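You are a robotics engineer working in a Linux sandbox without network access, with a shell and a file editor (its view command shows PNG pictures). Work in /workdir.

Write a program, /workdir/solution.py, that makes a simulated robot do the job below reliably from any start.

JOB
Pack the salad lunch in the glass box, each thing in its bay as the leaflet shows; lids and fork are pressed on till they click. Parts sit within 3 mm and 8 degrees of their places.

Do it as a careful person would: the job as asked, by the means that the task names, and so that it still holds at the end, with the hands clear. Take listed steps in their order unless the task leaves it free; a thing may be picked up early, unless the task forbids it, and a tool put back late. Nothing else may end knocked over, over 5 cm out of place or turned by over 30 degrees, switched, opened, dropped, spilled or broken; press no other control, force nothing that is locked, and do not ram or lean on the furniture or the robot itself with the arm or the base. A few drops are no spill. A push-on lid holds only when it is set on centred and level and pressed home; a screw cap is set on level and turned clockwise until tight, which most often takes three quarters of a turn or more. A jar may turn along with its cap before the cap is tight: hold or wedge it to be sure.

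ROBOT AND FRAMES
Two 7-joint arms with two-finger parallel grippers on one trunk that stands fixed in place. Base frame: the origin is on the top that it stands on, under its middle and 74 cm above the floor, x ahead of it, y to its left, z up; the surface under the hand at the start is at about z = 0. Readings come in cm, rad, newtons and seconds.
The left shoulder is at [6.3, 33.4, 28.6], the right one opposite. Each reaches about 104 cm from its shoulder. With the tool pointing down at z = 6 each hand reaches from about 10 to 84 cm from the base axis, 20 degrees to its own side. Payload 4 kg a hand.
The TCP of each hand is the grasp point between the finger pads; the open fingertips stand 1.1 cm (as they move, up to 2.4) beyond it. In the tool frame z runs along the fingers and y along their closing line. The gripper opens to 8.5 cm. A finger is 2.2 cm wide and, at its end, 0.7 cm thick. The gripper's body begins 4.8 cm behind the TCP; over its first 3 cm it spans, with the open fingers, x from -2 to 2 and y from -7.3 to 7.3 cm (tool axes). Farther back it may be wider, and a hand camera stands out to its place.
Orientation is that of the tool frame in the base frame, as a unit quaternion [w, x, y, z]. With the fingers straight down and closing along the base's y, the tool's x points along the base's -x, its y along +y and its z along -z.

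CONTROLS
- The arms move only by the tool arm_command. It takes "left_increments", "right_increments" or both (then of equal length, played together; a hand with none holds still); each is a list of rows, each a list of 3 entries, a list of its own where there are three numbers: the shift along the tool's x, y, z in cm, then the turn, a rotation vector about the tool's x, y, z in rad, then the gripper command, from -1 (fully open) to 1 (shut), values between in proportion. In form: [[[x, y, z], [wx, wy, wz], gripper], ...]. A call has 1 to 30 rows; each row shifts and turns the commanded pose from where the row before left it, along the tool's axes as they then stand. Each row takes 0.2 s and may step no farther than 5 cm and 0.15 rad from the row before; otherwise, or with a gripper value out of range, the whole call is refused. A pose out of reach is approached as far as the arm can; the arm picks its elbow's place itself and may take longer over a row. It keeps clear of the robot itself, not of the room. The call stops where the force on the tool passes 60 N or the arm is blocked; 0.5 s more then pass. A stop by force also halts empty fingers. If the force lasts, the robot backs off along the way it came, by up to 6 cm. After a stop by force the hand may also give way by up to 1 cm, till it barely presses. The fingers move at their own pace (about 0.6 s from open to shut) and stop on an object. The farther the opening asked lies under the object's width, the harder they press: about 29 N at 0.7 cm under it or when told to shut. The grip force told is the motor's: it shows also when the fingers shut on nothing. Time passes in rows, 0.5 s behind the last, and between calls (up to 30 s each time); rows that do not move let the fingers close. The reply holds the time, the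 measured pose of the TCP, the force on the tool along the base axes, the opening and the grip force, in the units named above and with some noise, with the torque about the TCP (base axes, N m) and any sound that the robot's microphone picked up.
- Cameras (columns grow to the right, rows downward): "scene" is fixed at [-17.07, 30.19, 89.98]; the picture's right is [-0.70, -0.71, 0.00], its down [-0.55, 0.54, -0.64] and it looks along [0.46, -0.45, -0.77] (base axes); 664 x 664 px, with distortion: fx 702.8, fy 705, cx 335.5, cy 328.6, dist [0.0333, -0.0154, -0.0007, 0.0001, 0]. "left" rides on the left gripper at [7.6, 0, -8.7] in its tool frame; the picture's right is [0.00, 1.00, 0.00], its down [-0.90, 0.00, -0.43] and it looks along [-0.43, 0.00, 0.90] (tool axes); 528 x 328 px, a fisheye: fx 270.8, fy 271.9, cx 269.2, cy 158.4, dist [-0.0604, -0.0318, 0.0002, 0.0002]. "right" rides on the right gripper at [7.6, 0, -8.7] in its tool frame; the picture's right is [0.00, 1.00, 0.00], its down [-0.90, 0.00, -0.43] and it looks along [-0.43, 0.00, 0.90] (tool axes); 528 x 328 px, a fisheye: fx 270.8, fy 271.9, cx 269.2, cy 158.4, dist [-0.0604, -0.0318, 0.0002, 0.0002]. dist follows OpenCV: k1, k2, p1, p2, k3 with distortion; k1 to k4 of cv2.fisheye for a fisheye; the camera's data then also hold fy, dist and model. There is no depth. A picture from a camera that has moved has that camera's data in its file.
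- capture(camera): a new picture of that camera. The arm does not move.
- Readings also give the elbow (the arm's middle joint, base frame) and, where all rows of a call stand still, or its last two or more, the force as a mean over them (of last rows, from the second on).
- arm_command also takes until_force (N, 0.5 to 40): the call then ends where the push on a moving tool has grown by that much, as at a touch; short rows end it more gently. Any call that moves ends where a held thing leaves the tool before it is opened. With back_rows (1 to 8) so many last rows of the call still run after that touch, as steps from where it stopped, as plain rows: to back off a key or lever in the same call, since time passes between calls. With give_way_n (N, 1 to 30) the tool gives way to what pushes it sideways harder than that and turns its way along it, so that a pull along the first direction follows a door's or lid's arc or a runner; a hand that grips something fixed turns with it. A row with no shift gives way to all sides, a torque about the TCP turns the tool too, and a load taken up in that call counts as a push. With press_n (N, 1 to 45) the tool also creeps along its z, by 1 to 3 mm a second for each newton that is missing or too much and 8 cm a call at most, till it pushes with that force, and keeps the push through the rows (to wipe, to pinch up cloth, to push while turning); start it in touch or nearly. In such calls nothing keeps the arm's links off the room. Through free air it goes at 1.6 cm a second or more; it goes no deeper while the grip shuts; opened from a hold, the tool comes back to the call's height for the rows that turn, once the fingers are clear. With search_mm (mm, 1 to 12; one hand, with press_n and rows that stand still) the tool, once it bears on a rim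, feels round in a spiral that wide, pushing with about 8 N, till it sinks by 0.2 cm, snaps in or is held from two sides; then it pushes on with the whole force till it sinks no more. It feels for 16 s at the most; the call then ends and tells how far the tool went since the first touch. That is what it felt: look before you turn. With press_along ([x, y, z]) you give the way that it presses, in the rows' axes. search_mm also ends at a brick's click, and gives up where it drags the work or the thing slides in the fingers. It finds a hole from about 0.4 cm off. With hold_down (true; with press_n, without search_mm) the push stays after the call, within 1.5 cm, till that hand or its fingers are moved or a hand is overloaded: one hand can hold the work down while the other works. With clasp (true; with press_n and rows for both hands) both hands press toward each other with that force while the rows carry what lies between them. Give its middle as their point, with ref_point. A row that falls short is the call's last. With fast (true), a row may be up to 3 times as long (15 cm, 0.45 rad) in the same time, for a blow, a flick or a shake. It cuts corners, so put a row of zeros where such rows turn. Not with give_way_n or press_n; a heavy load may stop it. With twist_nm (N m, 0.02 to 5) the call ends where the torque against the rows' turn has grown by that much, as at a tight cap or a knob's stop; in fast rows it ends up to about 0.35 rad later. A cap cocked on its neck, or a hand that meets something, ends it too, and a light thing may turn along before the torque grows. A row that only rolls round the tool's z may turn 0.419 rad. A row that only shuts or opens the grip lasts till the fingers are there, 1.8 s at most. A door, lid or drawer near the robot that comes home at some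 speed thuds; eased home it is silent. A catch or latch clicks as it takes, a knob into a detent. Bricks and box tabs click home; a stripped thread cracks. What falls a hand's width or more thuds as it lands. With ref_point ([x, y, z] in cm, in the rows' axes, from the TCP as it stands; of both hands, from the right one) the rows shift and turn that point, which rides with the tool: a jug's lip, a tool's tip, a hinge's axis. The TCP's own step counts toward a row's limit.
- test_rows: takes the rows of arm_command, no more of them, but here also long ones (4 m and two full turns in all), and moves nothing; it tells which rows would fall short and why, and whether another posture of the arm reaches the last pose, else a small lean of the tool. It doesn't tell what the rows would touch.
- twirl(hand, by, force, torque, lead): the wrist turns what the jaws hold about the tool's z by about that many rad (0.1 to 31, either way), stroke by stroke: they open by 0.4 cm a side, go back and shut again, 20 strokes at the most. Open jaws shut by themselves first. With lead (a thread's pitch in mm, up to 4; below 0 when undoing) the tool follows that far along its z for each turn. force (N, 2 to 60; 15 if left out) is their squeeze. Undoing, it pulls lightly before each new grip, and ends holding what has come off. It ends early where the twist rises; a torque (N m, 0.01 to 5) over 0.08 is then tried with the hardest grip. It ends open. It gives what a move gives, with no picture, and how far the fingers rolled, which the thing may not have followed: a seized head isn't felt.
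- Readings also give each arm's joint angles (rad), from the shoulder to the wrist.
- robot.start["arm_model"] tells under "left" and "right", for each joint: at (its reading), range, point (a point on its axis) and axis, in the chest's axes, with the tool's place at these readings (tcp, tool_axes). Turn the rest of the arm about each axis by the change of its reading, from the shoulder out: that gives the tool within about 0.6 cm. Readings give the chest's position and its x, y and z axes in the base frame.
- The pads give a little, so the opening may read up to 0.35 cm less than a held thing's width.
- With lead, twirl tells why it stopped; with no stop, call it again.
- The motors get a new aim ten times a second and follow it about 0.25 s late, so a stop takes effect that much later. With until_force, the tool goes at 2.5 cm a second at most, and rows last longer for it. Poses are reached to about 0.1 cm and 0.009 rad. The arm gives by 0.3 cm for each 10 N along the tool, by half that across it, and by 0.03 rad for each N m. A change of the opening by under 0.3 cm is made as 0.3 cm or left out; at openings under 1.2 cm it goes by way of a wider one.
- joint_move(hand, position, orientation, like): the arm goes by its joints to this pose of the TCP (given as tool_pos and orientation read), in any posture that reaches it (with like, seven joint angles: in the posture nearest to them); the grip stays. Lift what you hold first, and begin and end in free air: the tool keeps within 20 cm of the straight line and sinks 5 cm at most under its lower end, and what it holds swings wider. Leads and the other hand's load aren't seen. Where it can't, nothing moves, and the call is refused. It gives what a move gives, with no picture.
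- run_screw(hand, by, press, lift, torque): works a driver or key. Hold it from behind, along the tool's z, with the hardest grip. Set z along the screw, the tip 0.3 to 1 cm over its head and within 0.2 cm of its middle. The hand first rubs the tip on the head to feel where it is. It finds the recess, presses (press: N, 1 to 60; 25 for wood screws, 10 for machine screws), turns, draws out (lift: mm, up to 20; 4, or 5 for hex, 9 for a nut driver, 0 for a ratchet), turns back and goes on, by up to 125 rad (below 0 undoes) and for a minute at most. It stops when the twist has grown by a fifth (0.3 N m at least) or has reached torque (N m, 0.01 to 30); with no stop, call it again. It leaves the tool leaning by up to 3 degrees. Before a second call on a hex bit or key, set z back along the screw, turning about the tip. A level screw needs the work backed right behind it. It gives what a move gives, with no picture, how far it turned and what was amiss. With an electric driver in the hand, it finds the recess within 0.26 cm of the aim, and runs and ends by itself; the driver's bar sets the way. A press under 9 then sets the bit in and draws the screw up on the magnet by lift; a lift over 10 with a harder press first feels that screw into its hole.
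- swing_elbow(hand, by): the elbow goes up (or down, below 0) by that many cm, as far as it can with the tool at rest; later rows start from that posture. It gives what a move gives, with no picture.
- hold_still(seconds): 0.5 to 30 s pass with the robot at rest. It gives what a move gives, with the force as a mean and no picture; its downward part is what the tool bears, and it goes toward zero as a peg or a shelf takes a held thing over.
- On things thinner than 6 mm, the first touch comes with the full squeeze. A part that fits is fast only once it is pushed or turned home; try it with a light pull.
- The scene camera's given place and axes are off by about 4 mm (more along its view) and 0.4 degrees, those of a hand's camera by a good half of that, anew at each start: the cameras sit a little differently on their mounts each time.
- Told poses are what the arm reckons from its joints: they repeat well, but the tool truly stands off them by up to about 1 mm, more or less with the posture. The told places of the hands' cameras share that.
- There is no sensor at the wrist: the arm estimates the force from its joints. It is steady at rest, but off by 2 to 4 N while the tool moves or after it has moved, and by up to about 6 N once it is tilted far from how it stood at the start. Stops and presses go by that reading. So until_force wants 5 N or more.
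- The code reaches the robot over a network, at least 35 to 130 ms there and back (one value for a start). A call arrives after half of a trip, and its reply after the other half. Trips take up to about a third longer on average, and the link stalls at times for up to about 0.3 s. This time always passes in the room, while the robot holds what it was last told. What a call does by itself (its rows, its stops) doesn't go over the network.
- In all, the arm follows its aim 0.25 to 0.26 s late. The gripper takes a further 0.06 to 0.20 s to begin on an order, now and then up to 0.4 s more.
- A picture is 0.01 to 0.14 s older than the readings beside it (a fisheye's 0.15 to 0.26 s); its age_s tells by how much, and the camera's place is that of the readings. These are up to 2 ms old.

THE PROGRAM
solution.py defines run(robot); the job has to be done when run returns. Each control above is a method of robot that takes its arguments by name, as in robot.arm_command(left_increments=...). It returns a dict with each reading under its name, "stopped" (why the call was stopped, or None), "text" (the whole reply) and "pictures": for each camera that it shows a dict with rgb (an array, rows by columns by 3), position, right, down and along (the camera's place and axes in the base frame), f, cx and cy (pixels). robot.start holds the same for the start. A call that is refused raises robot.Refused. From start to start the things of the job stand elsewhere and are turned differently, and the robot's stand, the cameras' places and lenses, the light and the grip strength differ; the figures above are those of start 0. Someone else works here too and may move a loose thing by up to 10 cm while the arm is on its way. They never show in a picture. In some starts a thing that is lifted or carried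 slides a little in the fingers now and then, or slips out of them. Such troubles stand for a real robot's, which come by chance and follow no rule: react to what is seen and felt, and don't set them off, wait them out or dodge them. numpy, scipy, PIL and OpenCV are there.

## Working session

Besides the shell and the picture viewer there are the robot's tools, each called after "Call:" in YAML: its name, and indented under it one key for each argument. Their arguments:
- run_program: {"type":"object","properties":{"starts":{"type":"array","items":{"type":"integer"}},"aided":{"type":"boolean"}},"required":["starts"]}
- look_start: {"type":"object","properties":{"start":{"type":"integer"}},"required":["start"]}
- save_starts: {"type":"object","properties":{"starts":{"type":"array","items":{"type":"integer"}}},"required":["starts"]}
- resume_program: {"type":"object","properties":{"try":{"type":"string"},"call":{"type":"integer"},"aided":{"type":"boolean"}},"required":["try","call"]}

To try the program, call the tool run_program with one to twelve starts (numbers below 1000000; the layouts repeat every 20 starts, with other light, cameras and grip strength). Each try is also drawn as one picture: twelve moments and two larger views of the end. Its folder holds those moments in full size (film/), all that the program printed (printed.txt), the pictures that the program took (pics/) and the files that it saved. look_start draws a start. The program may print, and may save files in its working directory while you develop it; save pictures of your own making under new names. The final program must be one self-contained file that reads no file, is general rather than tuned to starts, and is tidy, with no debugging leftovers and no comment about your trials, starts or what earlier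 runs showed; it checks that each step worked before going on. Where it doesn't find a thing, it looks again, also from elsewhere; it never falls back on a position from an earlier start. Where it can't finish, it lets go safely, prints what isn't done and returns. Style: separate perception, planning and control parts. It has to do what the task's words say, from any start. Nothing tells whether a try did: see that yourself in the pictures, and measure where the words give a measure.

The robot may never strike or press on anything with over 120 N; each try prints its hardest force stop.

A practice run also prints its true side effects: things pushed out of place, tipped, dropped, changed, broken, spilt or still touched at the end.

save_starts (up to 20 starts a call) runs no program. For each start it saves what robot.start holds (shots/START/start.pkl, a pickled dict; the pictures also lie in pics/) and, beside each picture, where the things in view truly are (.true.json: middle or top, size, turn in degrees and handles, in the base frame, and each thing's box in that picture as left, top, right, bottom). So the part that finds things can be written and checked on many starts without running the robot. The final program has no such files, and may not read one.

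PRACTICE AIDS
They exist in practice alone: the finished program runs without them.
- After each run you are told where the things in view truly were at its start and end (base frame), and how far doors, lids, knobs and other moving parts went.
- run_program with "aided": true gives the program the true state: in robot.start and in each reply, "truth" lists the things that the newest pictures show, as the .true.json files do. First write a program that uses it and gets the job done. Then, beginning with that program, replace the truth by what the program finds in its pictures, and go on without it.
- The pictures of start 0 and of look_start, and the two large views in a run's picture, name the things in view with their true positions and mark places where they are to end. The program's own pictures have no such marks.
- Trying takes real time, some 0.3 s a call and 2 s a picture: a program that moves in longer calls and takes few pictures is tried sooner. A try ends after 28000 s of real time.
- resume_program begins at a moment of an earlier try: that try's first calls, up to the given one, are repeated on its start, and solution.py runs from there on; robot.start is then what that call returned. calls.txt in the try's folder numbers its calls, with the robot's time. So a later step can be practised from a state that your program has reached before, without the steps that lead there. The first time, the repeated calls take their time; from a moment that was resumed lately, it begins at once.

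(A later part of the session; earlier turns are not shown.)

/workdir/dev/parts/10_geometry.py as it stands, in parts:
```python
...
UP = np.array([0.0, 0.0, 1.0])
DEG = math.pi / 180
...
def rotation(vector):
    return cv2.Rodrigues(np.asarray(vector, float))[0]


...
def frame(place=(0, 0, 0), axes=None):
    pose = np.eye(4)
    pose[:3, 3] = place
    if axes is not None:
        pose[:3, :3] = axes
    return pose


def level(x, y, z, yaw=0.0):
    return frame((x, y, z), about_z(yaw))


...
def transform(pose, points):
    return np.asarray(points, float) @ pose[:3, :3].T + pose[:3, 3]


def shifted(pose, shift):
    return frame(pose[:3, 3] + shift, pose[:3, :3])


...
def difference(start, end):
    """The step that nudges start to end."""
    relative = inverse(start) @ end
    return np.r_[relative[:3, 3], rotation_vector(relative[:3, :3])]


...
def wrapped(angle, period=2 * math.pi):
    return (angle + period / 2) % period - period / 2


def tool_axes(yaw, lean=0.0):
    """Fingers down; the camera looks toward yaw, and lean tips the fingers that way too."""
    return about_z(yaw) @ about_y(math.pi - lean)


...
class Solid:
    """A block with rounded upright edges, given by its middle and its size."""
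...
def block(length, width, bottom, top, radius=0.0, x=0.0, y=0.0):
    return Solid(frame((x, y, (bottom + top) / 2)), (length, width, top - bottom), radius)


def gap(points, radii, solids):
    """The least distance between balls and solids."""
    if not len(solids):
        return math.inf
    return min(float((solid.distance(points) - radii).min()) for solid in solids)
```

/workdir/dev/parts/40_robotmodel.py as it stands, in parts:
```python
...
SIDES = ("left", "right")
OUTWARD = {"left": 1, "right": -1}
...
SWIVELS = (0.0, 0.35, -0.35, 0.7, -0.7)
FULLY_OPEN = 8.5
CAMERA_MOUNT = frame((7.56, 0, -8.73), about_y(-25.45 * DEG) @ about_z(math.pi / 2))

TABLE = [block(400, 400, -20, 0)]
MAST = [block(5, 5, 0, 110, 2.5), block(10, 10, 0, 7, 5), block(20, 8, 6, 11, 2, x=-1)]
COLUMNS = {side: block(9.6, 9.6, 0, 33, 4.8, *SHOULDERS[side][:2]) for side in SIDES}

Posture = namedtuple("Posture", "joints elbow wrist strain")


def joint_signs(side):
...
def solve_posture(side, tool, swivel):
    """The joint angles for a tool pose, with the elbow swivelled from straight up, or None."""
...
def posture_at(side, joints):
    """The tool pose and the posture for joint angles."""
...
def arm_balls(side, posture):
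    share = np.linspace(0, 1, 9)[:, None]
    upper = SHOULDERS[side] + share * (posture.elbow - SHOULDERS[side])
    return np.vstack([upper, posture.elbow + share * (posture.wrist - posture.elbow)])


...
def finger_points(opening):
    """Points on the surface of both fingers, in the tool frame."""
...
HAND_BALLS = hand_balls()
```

```bash
mkdir -p /workdir/dev/parts && cd /workdir/dev && cat > parts/41_paths.py <<'EOF'


def postures(side, tool):
    """The postures that reach a tool pose, the easiest first."""
    found = (solve_posture(side, tool, swivel) for swivel in SWIVELS)
    return sorted((posture for posture in found if posture), key=lambda posture: posture.strain)


def arm_solids(side, joints):
    """An arm as an obstacle for the other one."""
    tool, posture = posture_at(side, joints)
    middles = np.vstack([arm_balls(side, posture)[1::2], transform(tool, [(0, 0, -20), (0, 0, -8)])])
    return [Solid(frame(middle), (12, 12, 12), 6) for middle in middles]


def hand_gap(tool, solids):
    return gap(transform(tool, HAND_BALLS[:, :3]), HAND_BALLS[:, 3], solids)


def arm_gap(side, posture, solids):
    return gap(arm_balls(side, posture)[3:], ARM_RADIUS, solids)


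def stands_clear(side, tool, posture, fingers, solids, margin):
    """Whether arm, hand and the given points of the tool frame keep the margin from the solids."""
    return (gap(transform(tool, fingers), 0.0, solids) > margin and hand_gap(tool, solids) > margin
            and arm_gap(side, posture, solids) > margin)


def swings_clear(side, start, end, fingers, solids):
    """Whether a move by the joints from one posture to another stays clear of the solids."""
    steps = max(3, int(abs(end - start).max() / 0.12))
    for share in np.linspace(0, 1, steps + 1)[1:-1]:
        tool, posture = posture_at(side, start + share * (end - start))
        if not stands_clear(side, tool, posture, fingers, solids, SWING_MARGIN):
            return False
    return True


def route(side, start, stop, fingers, solids):
    """The stops of a clear way from the joint angles at the start to a last stop, or None."""
    if swings_clear(side, start, stop.posture.joints, fingers, solids):
        return [stop]
    first = posture_at(side, start)[0]
    for rise in (6, 14):
        over = [shifted(tool, UP * rise) for tool in (first, stop.tool)]
        middle = frame((32, 14 * OUTWARD[side], 18 + rise), tool_axes(math.pi))
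        for tools in ([over[0]], [over[1]], over, [middle], [over[0], middle, over[1]]):
            found = [postures(side, tool) for tool in tools]
            if not all(found):
                continue
            stops = [Stop(tool, ways[0]) for tool, ways in zip(tools, found)] + [stop]
            joints = [start] + [each.posture.joints for each in stops]
            if all(swings_clear(side, a, b, fingers, solids) for a, b in zip(joints, joints[1:])):
                return stops
    return None


def viewing_pose(target, azimuth, slant, distance):
    """The tool pose at which the hand's camera sees the target in the clear part of its picture."""
    axes = tool_axes(azimuth, slant - 17 * DEG)
    camera = target - distance * tool_axes(azimuth, slant)[:, 2]
    return frame(camera - axes @ CAMERA_MOUNT[:3, 3], axes)


def viewpoints(side, target, distance, solids, slants=(24, 34, 14)):
    """For each azimuth from which the hand can look at the target, a stop from which it does."""
    fingers, found = finger_points(FULLY_OPEN), {}
    for azimuth, slant in itertools.product(np.arange(-180, 180, 20) * DEG, slants):
        tool = viewing_pose(target, azimuth, slant * DEG, distance)
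        for posture in postures(side, tool)[:2]:
            if azimuth not in found and posture.strain < 0.8 and stands_clear(
                    side, tool, posture, fingers, solids, SWING_MARGIN + 0.5):
                found[azimuth] = Stop(tool, posture)
    return found
EOF
cat > parts/60_hand.py <<'EOF'


# =============================================================================================
# Control
# =============================================================================================

class Trouble(Exception):
    """A step did not go as planned; the hand stands still and may try something else."""


class Hand:
    """One arm with its gripper and camera. It keeps track of the pose that it was last told."""

    def __init__(self, robot, side):
        self.robot, self.side = robot, side
        self.read(robot.start)
        self.aim, self.grip = self.pose, -1.0
        self.camera = Camera()

    def read(self, reply):
        w, x, y, z = reply[f"{self.side}_orientation"]
        self.pose = frame(reply[f"{self.side}_tool_pos"], Rotation.from_quat([x, y, z, w]).as_matrix())
        self.joints = np.array(reply[f"{self.side}_joint angles"])
        self.force = np.array(reply[f"{self.side}_force"])
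        self.opening = reply[f"{self.side}_opening"]
        self.squeeze = reply[f"{self.side}_gripper_force"]
        self.text = reply["text"]
        return reply

    def look(self):
        """A picture from the hand's camera, once the arm has come to rest."""
        self.robot.hold_still(seconds=0.5)
        reply = self.read(self.robot.capture(camera=self.side))
        return View(reply["pictures"][self.side], self.camera, self.pose, self.opening)

    def play(self, rows, **options):
        try:
            return self.read(self.robot.arm_command(**{f"{self.side}_increments": rows}, **options))
        except self.robot.Refused as refusal:
            raise Trouble(f"a move was refused: {refusal}") from refusal

    def jump(self, stop):
        """Go to a stop by the joints."""
        x, y, z, w = Rotation.from_matrix(stop.tool[:3, :3]).as_quat()
        try:
            reply = self.read(self.robot.joint_move(
                hand=self.side, position=stop.tool[:3, 3].tolist(), orientation=[w, x, y, z],
                like=stop.posture.joints.tolist()))
        except self.robot.Refused as refusal:
            raise Trouble(f"a move was refused: {refusal}") from refusal
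        self.aim = self.pose if reply["stopped"] else stop.tool
        if reply["stopped"]:
            raise Trouble(f"the arm stopped: {reply['stopped']}")

    def slide(self, target, step=3.0, until_force=None):
        """Go straight to a pose. Returns False if a touch ended the move before."""
        shift, turn = target[:3, 3] - self.aim[:3, 3], difference(self.aim, target)[3:]
        count = max(math.ceil(np.linalg.norm(shift) / step), math.ceil(np.linalg.norm(turn) / 0.12), 1)
        count = min(count, 30)
        rows = [[(shift @ self.aim[:3, :3] @ rotation(turn * row / count) / count).tolist(),
                 (turn / count).tolist(), self.grip] for row in range(count)]
        reply = self.play(rows, **({"until_force": until_force} if until_force else {}))
        short = "out of reach" in self.text
        self.aim = self.pose if short or reply["stopped"] else target
        if short:
            raise Trouble("the arm fell short of its aim")
        if reply["stopped"] and (not until_force or "left the tool" in self.text):
            raise Trouble(f"the arm stopped: {reply['stopped']}")
        return not reply["stopped"]

    def set_opening(self, width):
        self.grip = float(np.clip(1 - 2 * width / FULLY_OPEN, -1, 1))
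        self.play([[[0, 0, 0], [0, 0, 0], self.grip]] * 2)
EOF
python3 - <<'EOF'
import re
p='/workdir/dev/parts/40_robotmodel.py'
s=open(p).read()
s=s.replace('FULLY_OPEN = 8.5\n','FULLY_OPEN = 8.5\nARM_RADIUS = 5.0\nSWING_MARGIN = 2.0\n')
s=s.replace('Posture = namedtuple("Posture", "joints elbow wrist strain")\n','Posture = namedtuple("Posture", "joints elbow wrist strain")\nStop = namedtuple("Stop", "tool posture")\n')
open(p,'w').write(s)
EOF
cat > collect.py <<'EOF'


class Camera: pass
class View:
    def __init__(s,pic,cam,pose,opening): s.pic=pic
import pickle
def run(robot):
    hands={s:Hand(robot,s) for s in SIDES}
    log=[]; truth={}
    def note(rep):
        for t in rep.get('truth') or []: truth[(t['name'],tuple(t['centre']))]=t
    note(robot.start)
    def shot(h,label):
        robot.hold_still(seconds=0.5); rep=h.read(robot.capture(camera=h.side)); note(rep)
        log.append(dict(label=label,side=h.side,pic=rep['pictures'][h.side],tool=h.pose,opening=h.opening,truth=rep.get('truth')))
    for s,h in hands.items():
        log.append(dict(label='start',side=s,pic=robot.start['pictures'][s],tool=h.pose,opening=h.opening,truth=robot.start['truth']))
    lf=[t for t in truth.values() if t['name']=='lunch leaflet'][0]
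    lp=level(lf['centre'][0],lf['centre'][1],0,lf['yaw']*DEG)
    leaf=[Solid(lp@frame((0,-2.3+0.5,13.3),rotation([-29*DEG,0,0])),(43,1,31))]
    def solids(side):
        o='left' if side=='right' else 'right'
        return TABLE+MAST+list(COLUMNS.values())+leaf+[block(100,140,0,7,x=25)]*0+arm_solids(o,hands[o].joints)+[Solid(level(*t['centre'],t['yaw']*DEG),t['size']) for t in truth.values() if t['name']!='lunch leaflet']
    def go(h,stop):
        r=route(h.side,h.joints,stop,finger_points(8.5),solids(h.side))
        if r is None: print('no route'); return False
        try:
            for st in r:
                t0=h.text; h.jump(st)
                d=abs(h.joints-st.posture.joints).max()
                if d>0.15: print('dq',np.round(h.joints-st.posture.joints,2))
        except Trouble as e:
            print('trouble',str(e)[:200]); return False
        if len(r)>1: print('via',len(r))
        return True
    def stop_at(side,tool): return Stop(tool,postures(side,tool)[0])
    def park(h): go(h,stop_at(h.side,frame((16,63*OUTWARD[h.side],30),tool_axes(-110*DEG*OUTWARD[h.side]))))
    order=sorted(SIDES,key=lambda s:-hands[s].pose[1,3]*OUTWARD[s])
    park(hands[order[0]])
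    for s in order[::-1]:
        h=hands[s]
        for x in (44,29,14):
            axes=tool_axes(math.pi,-12*DEG)
            tool=frame(np.array([x,22*OUTWARD[s],50])-axes@CAMERA_MOUNT[:3,3],axes)
            if go(h,stop_at(s,tool)): shot(h,'survey')
        box=[t for t in truth.values() if t['name']=='glass lunch box'][0]
        tg=np.array(box['centre'])*[1,1,0.5]
        vp=viewpoints(s,tg,27,solids(s))
        az=sorted(vp,key=lambda a:vp[a].posture.joints[6])
        print(s,'box azimuths',len(az))
        for k in np.linspace(0,len(az)-1,5).round().astype(int):
            if go(h,vp[az[k]]): shot(h,'box')
        names={'left':['long divider','short divider','lettuce chunk','boiled egg half','travel fork'],'right':['dressing pot','bacon pot','pot lid','lunch box lid']}[s]
        first=True
        for t in list(truth.values()):
            if t['name'] not in names: continue
            if t['name']=='short divider':
                if not first: continue
                first=False
            big=t['name'] in('lunch box lid','travel fork')
            vp=viewpoints(s,np.array(t['centre']),26 if big else 22,solids(s))
            if len(vp)<2: print('no views',t['name'],t['centre']); continue
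            cost=lambda a:vp[a].posture.strain+0.2*abs(vp[a].posture.joints-h.joints).max()
            a=min(vp,key=cost)
            if go(h,vp[a]): shot(h,t['name'])
            b=min(vp,key=lambda b:cost(b)+3*max(0,1.5-abs(wrapped(a-b))))
            if go(h,vp[b]): shot(h,t['name'])
        if s=='left':
            tg=transform(lp,[(0,-2.3,13.3)])[0]
            for yaw in (0.45,-0.45,0.8):
                tool=viewing_pose(tg,yaw,55*DEG,30); ps=postures(s,tool)
                if ps and stands_clear(s,tool,ps[0],finger_points(8.5),solids(s),2.5) and go(h,Stop(tool,ps[0])): shot(h,'leaflet'); break
        park(h)
    pickle.dump(dict(log=log,truth=list(truth.values())),open('data.pkl','wb'))
    print('pictures',len(log),'time',hands['left'].text.split('\n')[0])
EOF
cat parts/10_geometry.py parts/40_robotmodel.py parts/41_paths.py parts/60_hand.py collect.py > ../solution.py; cd ..; python3 -c "import solution"; cat dev/leaf.py | head -30
```

```text
from g import *
import glob
x=np.load('cal0L.npy')
# plane from image-to-image matches
vs={n:V(f'../runs/004_start0/leaf_{n}.pkl') for n in ['00','01','02','03','04','10','11','12','13','14']}
for v in vs.values(): v.set(x[7:13])
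def plane(q):
    Rz=rz(q[1]); return np.array([q[2],-11.6,13.3]),Rz@[0,-1,0.],Rz@[math.sin(q[0]),0,math.cos(q[0])]
def hit(v,uv,q):
    o,ex,ey=plane(q); n=np.cross(ex,ey); r=v.ray(uv); P=v.t+r*(((o-v.t)@n)/(r@n))[:,None]; return np.c_[(P-o)@ex,(P-o)@ey]
q=np.array([math.radians(27),math.radians(1),55.8])
sift=cv2.SIFT_create(contrastThreshold=.02); K={}
for n,v in vs.items():
    k,d=sift.detectAndCompute(cv2.resize(cv2.cvtColor(v.rgb,cv2.COLOR_RGB2GRAY),None,fx=2,fy=2),None); K[n]=((np.array([a.pt for a in k])-.5)/2,d)
M=[]
ns=list(vs)
for a,b in list(zip(ns[1:],ns[2:]))+[('04','11'),('03','10'),('01','14'),('02','13')]:
    m=[i for i,j in cv2.BFMatcher().knnMatch(K[a][1],K[b][1],k=2) if i.distance<.75*j.distance]
    M.append((a,b,K[a][0][[i.queryIdx for i in m]],K[b][0][[i.trainIdx for i in m]]))
def res(q): return np.concatenate([(hit(vs[a],ua,q)-hit(vs[b],ub,q)).ravel() for a,b,ua,ub in M])
for fs in (1,.2,.05): q=least_squares(res,q,loss='cauchy',f_scale=fs).x
print(np.degrees(q[:2]),q[2],(abs(res(q))<.1).mean(),len(res(q)))
o,ex,ey=plane(q)
def pan(n,cx,cy):
    im=vs[n].ortho(o+cx*ex+cy*ey,ex,ey,(-4.3,4.3),(-3.5,3.5),90).astype(float)
    bg=cv2.GaussianBlur(cv2.dilate(im,np.ones((151,151))),(0,0),40)
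    return np.clip(im/bg*245,0,255).astype(np.uint8)
ims=[pan('03',8,3.3),pan('04',16,3.3),pan('14',-16,-9.7),pan('10',16,-9.7)]
pickle.dump(ims,open('panels.pkl','wb'))
save('../pics/a.png',ims[:2],ims[2:])
```

Call:
run_program:
  starts: [0,14]
  aided: true

```text
start 0: the program crashed; ended at 19 s after 4 calls; force stops 0; side effects: none; picture: runs/011_start0/film.png
truly, at the start (base frame, cm): glass lunch box middle [29.4, -9.6, 3.2], turned 170.0 degrees; long divider middle [34.8, 28.0, 3.6], turned 1.0 degrees; short divider middle [34.9, 22.7, 3.6], turned 1.0 degrees; short divider middle [34.9, 17.4, 3.6], turned 1.0 degrees; lettuce chunk middle [37.0, 7.8, 3.1], turned 16.0 degrees; boiled egg half middle [29.4, 4.4, 2.3], turned 101.0 degrees; dressing pot middle [22.6, -25.6, 2.9], turned -91.0 degrees; bacon pot middle [22.5, -33.1, 2.9], turned -91.0 degrees; pot lid middle [19.9, -41.8, 1.8], turned -26.0 degrees; pot lid middle [29.9, -32.5, 1.8], turned 86.0 degrees; lunch box lid middle [38.6, -48.5, 2.6], turned -147.0 degrees; travel fork middle [24.5, 22.2, 1.7], turned -87.0 degrees; lunch leaflet middle [58.3, -11.8, 13.3], turned -89.0 degrees; prep board middle [31.3, -37.7, 0.6], turned -91.0 degrees; prep board middle [32.9, 17.5, 1.1], turned -89.0 degrees
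truly, at the end (base frame, cm): glass lunch box middle [29.4, -9.6, 3.2], turned 170.0 degrees; long divider middle [34.8, 28.0, 3.6], turned 1.0 degrees; short divider middle [34.9, 22.7, 3.6], turned 1.0 degrees; short divider middle [34.9, 17.4, 3.6], turned 1.0 degrees; lettuce chunk middle [37.0, 7.8, 3.1], turned 16.0 degrees; boiled egg half middle [29.4, 4.4, 2.3], turned 101.0 degrees; dressing pot middle [22.6, -25.6, 2.9], turned -91.0 degrees; bacon pot middle [22.5, -33.1, 2.9], turned -91.0 degrees; pot lid middle [19.9, -41.8, 1.8], turned -26.0 degrees; pot lid middle [29.9, -32.5, 1.8], turned 86.0 degrees; lunch box lid middle [38.6, -48.5, 2.6], turned -147.0 degrees; travel fork middle [24.5, 22.2, 1.7], turned -87.0 degrees; prep board middle [32.9, 17.5, 1.1], turned -89.0 degrees; prep board middle [31.3, -37.7, 0.6], turned -91.0 degrees
dq [ 0.21 -0.    0.22  0.   -0.01  0.    0.01]
Traceback (most recent call last):
  File "solution.py", line 439, in run
    if go(h,stop_at(s,tool)): shot(h,'survey')
                              ~~~~^^^^^^^^^^^^
  File "solution.py", line 408, in shot
    robot.hold_still(seconds=0.5); rep=h.read(robot.capture(camera=h.side)); note(rep)
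                                       ~~~~~~^^^^^^^^^^^^^^^^^^^^^^^^^^^^^^
  File "solution.py", line 342, in read
    w, x, y, z = reply[f"{self.side}_orientation"]
                 ~~~~~^^^^^^^^^^^^^^^^^^^^^^^^^^^^
KeyError: 'left_orientation'

start 14: the program crashed; ended at 18 s after 4 calls; force stops 0; side effects: none; picture: runs/011_start14/film.png
truly, at the start (base frame, cm): glass lunch box middle [30.4, 4.5, 3.2], turned 1.0 degrees; long divider middle [28.9, 43.5, 3.6], turned 0.0 degrees; short divider middle [28.9, 38.2, 3.6], turned 0.0 degrees; short divider middle [28.9, 32.9, 3.6], turned 0.0 degrees; lettuce chunk middle [31.7, 19.9, 3.1], turned 124.0 degrees; boiled egg half middle [21.7, 24.6, 2.3], turned -15.0 degrees; dressing pot middle [25.2, -4.9, 2.1], turned 9.0 degrees; bacon pot middle [18.1, -18.5, 2.9], turned -90.0 degrees; pot lid middle [-0.4, -22.3, 0.6], turned 91.0 degrees; pot lid middle [19.0, -29.0, 1.8], turned 157.0 degrees; lunch box lid middle [31.7, -23.0, 2.6], turned -90.0 degrees; travel fork middle [18.5, 37.8, 1.7], turned -88.0 degrees; lunch leaflet middle [53.4, 7.6, 13.3], turned -88.0 degrees; prep board middle [26.9, -23.0, 0.6], turned -90.0 degrees; prep board middle [26.9, 33.0, 1.1], turned -90.0 degrees
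truly, at the end (base frame, cm): glass lunch box middle [30.4, 4.5, 3.2], turned 1.0 degrees; long divider middle [28.9, 43.5, 3.6], turned 0.0 degrees; short divider middle [28.9, 38.2, 3.6], turned 0.0 degrees; short divider middle [28.9, 32.9, 3.6], turned 0.0 degrees; lettuce chunk middle [31.7, 19.9, 3.1], turned 124.0 degrees; boiled egg half middle [21.7, 24.6, 2.3], turned -15.0 degrees; dressing pot middle [25.2, -4.9, 2.1], turned 9.0 degrees; bacon pot middle [18.1, -18.5, 2.9], turned -90.0 degrees; pot lid middle [-0.4, -22.3, 0.6], turned 91.0 degrees; pot lid middle [19.0, -29.0, 1.8], turned 157.0 degrees; lunch box lid middle [31.7, -23.0, 2.6], turned -90.0 degrees; travel fork middle [18.5, 37.8, 1.7], turned -88.0 degrees; lunch leaflet middle [53.4, 7.6, 13.3], turned -88.0 degrees; prep board middle [26.9, 33.0, 1.1], turned -90.0 degrees
dq [ 0.15 -0.    0.15  0.   -0.    0.    0.01]
Traceback (most recent call last):
  File "solution.py", line 439, in run
    if go(h,stop_at(s,tool)): shot(h,'survey')
                              ~~~~^^^^^^^^^^^^
  File "solution.py", line 408, in shot
    robot.hold_still(seconds=0.5); rep=h.read(robot.capture(camera=h.side)); note(rep)
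                                       ~~~~~~^^^^^^^^^^^^^^^^^^^^^^^^^^^^^^
  File "solution.py", line 342, in read
    w, x, y, z = reply[f"{self.side}_orientation"]
                 ~~~~~^^^^^^^^^^^^^^^^^^^^^^^^^^^^
KeyError: 'left_orientation'
```

```bash
cd /workdir/dev && python3 - <<'EOF'
p='collect.py'; s=open(p).read()
s=s.replace("robot.hold_still(seconds=0.5); rep=h.read(robot.capture(camera=h.side)); note(rep)","h.read(robot.hold_still(seconds=0.5)); rep=robot.capture(camera=h.side); note(rep)")
s=s.replace("if d>0.15","if d>0.4")
open(p,'w').write(s)
p='parts/60_hand.py'; s=open(p).read()
s=s.replace("""        self.robot.hold_still(seconds=0.5)
        reply = self.read(self.robot.capture(camera=self.side))
""","""        self.read(self.robot.hold_still(seconds=0.5))
        reply = self.robot.capture(camera=self.side)
""")
open(p,'w').write(s)
EOF
cat parts/10_geometry.py parts/40_robotmodel.py parts/41_paths.py parts/60_hand.py collect.py > ../solution.py
```

```text
(no output)
```

Call:
run_program:
  starts: [0,14]
  aided: true

```text
start 0: the program ran to its end; ended at 208 s after 115 calls; force stops 0; side effects: none; picture: runs/012_start0/film.png
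truly, at the start (base frame, cm): glass lunch box middle [29.4, -9.6, 3.2], turned 170.0 degrees; long divider middle [34.8, 28.0, 3.6], turned 1.0 degrees; short divider middle [34.9, 22.7, 3.6], turned 1.0 degrees; short divider middle [34.9, 17.4, 3.6], turned 1.0 degrees; lettuce chunk middle [37.0, 7.8, 3.1], turned 16.0 degrees; boiled egg half middle [29.4, 4.4, 2.3], turned 101.0 degrees; dressing pot middle [22.6, -25.6, 2.9], turned -91.0 degrees; bacon pot middle [22.5, -33.1, 2.9], turned -91.0 degrees; pot lid middle [19.9, -41.8, 1.8], turned -26.0 degrees; pot lid middle [29.9, -32.5, 1.8], turned 86.0 degrees; lunch box lid middle [38.6, -48.5, 2.6], turned -147.0 degrees; travel fork middle [24.5, 22.2, 1.7], turned -87.0 degrees; lunch leaflet middle [58.3, -11.8, 13.3], turned -89.0 degrees; prep board middle [31.3, -37.7, 0.6], turned -91.0 degrees; prep board middle [32.9, 17.5, 1.1], turned -89.0 degrees
truly, at the end (base frame, cm): glass lunch box middle [29.4, -9.6, 3.2], turned 170.0 degrees; long divider middle [34.8, 28.0, 3.6], turned 1.0 degrees; short divider middle [34.9, 22.7, 3.6], turned 1.0 degrees; short divider middle [34.9, 17.4, 3.6], turned 1.0 degrees; lettuce chunk middle [37.0, 7.8, 3.1], turned 16.0 degrees; boiled egg half middle [29.4, 4.4, 2.3], turned 101.0 degrees; dressing pot middle [22.6, -25.6, 2.9], turned -91.0 degrees; bacon pot middle [22.5, -33.1, 2.9], turned -91.0 degrees; pot lid middle [19.9, -41.8, 1.8], turned -26.0 degrees; pot lid middle [29.9, -32.5, 1.8], turned 86.0 degrees; lunch box lid middle [38.6, -48.5, 2.6], turned -147.0 degrees; travel fork middle [24.5, 22.2, 1.7], turned -87.0 degrees; prep board middle [31.3, -37.7, 0.6], turned -91.0 degrees
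left box azimuths 18
via 2
right box azimuths 18
pictures 39 time time: 116.9

start 14: the program ran to its end; ended at 201 s after 114 calls; force stops 0; side effects: none; picture: runs/012_start14/film.png
truly, at the start (base frame, cm): glass lunch box middle [30.4, 4.5, 3.2], turned 1.0 degrees; long divider middle [28.9, 43.5, 3.6], turned 0.0 degrees; short divider middle [28.9, 38.2, 3.6], turned 0.0 degrees; short divider middle [28.9, 32.9, 3.6], turned 0.0 degrees; lettuce chunk middle [31.7, 19.9, 3.1], turned 124.0 degrees; boiled egg half middle [21.7, 24.6, 2.3], turned -15.0 degrees; dressing pot middle [25.2, -4.9, 2.1], turned 9.0 degrees; bacon pot middle [18.1, -18.5, 2.9], turned -90.0 degrees; pot lid middle [-0.4, -22.3, 0.6], turned 91.0 degrees; pot lid middle [19.0, -29.0, 1.8], turned 157.0 degrees; lunch box lid middle [31.7, -23.0, 2.6], turned -90.0 degrees; travel fork middle [18.5, 37.8, 1.7], turned -88.0 degrees; lunch leaflet middle [53.4, 7.6, 13.3], turned -88.0 degrees; prep board middle [26.9, -23.0, 0.6], turned -90.0 degrees; prep board middle [26.9, 33.0, 1.1], turned -90.0 degrees
truly, at the end (base frame, cm): glass lunch box middle [30.4, 4.5, 3.2], turned 1.0 degrees; long divider middle [28.9, 43.5, 3.6], turned 0.0 degrees; short divider middle [28.9, 38.2, 3.6], turned 0.0 degrees; short divider middle [28.9, 32.9, 3.6], turned 0.0 degrees; lettuce chunk middle [31.7, 19.9, 3.1], turned 124.0 degrees; boiled egg half middle [21.7, 24.6, 2.3], turned -15.0 degrees; dressing pot middle [25.2, -4.9, 2.1], turned 9.0 degrees; bacon pot middle [18.1, -18.5, 2.9], turned -90.0 degrees; pot lid middle [-0.4, -22.3, 0.6], turned 91.0 degrees; pot lid middle [19.0, -29.0, 1.8], turned 157.0 degrees; lunch box lid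 middle [31.7, -23.0, 2.6], turned -90.0 degrees; travel fork middle [18.5, 37.8, 1.7], turned -88.0 degrees; prep board middle [26.9, 33.0, 1.1], turned -90.0 degrees
left box azimuths 18
right box azimuths 18
pictures 39 time time: 110.1
```

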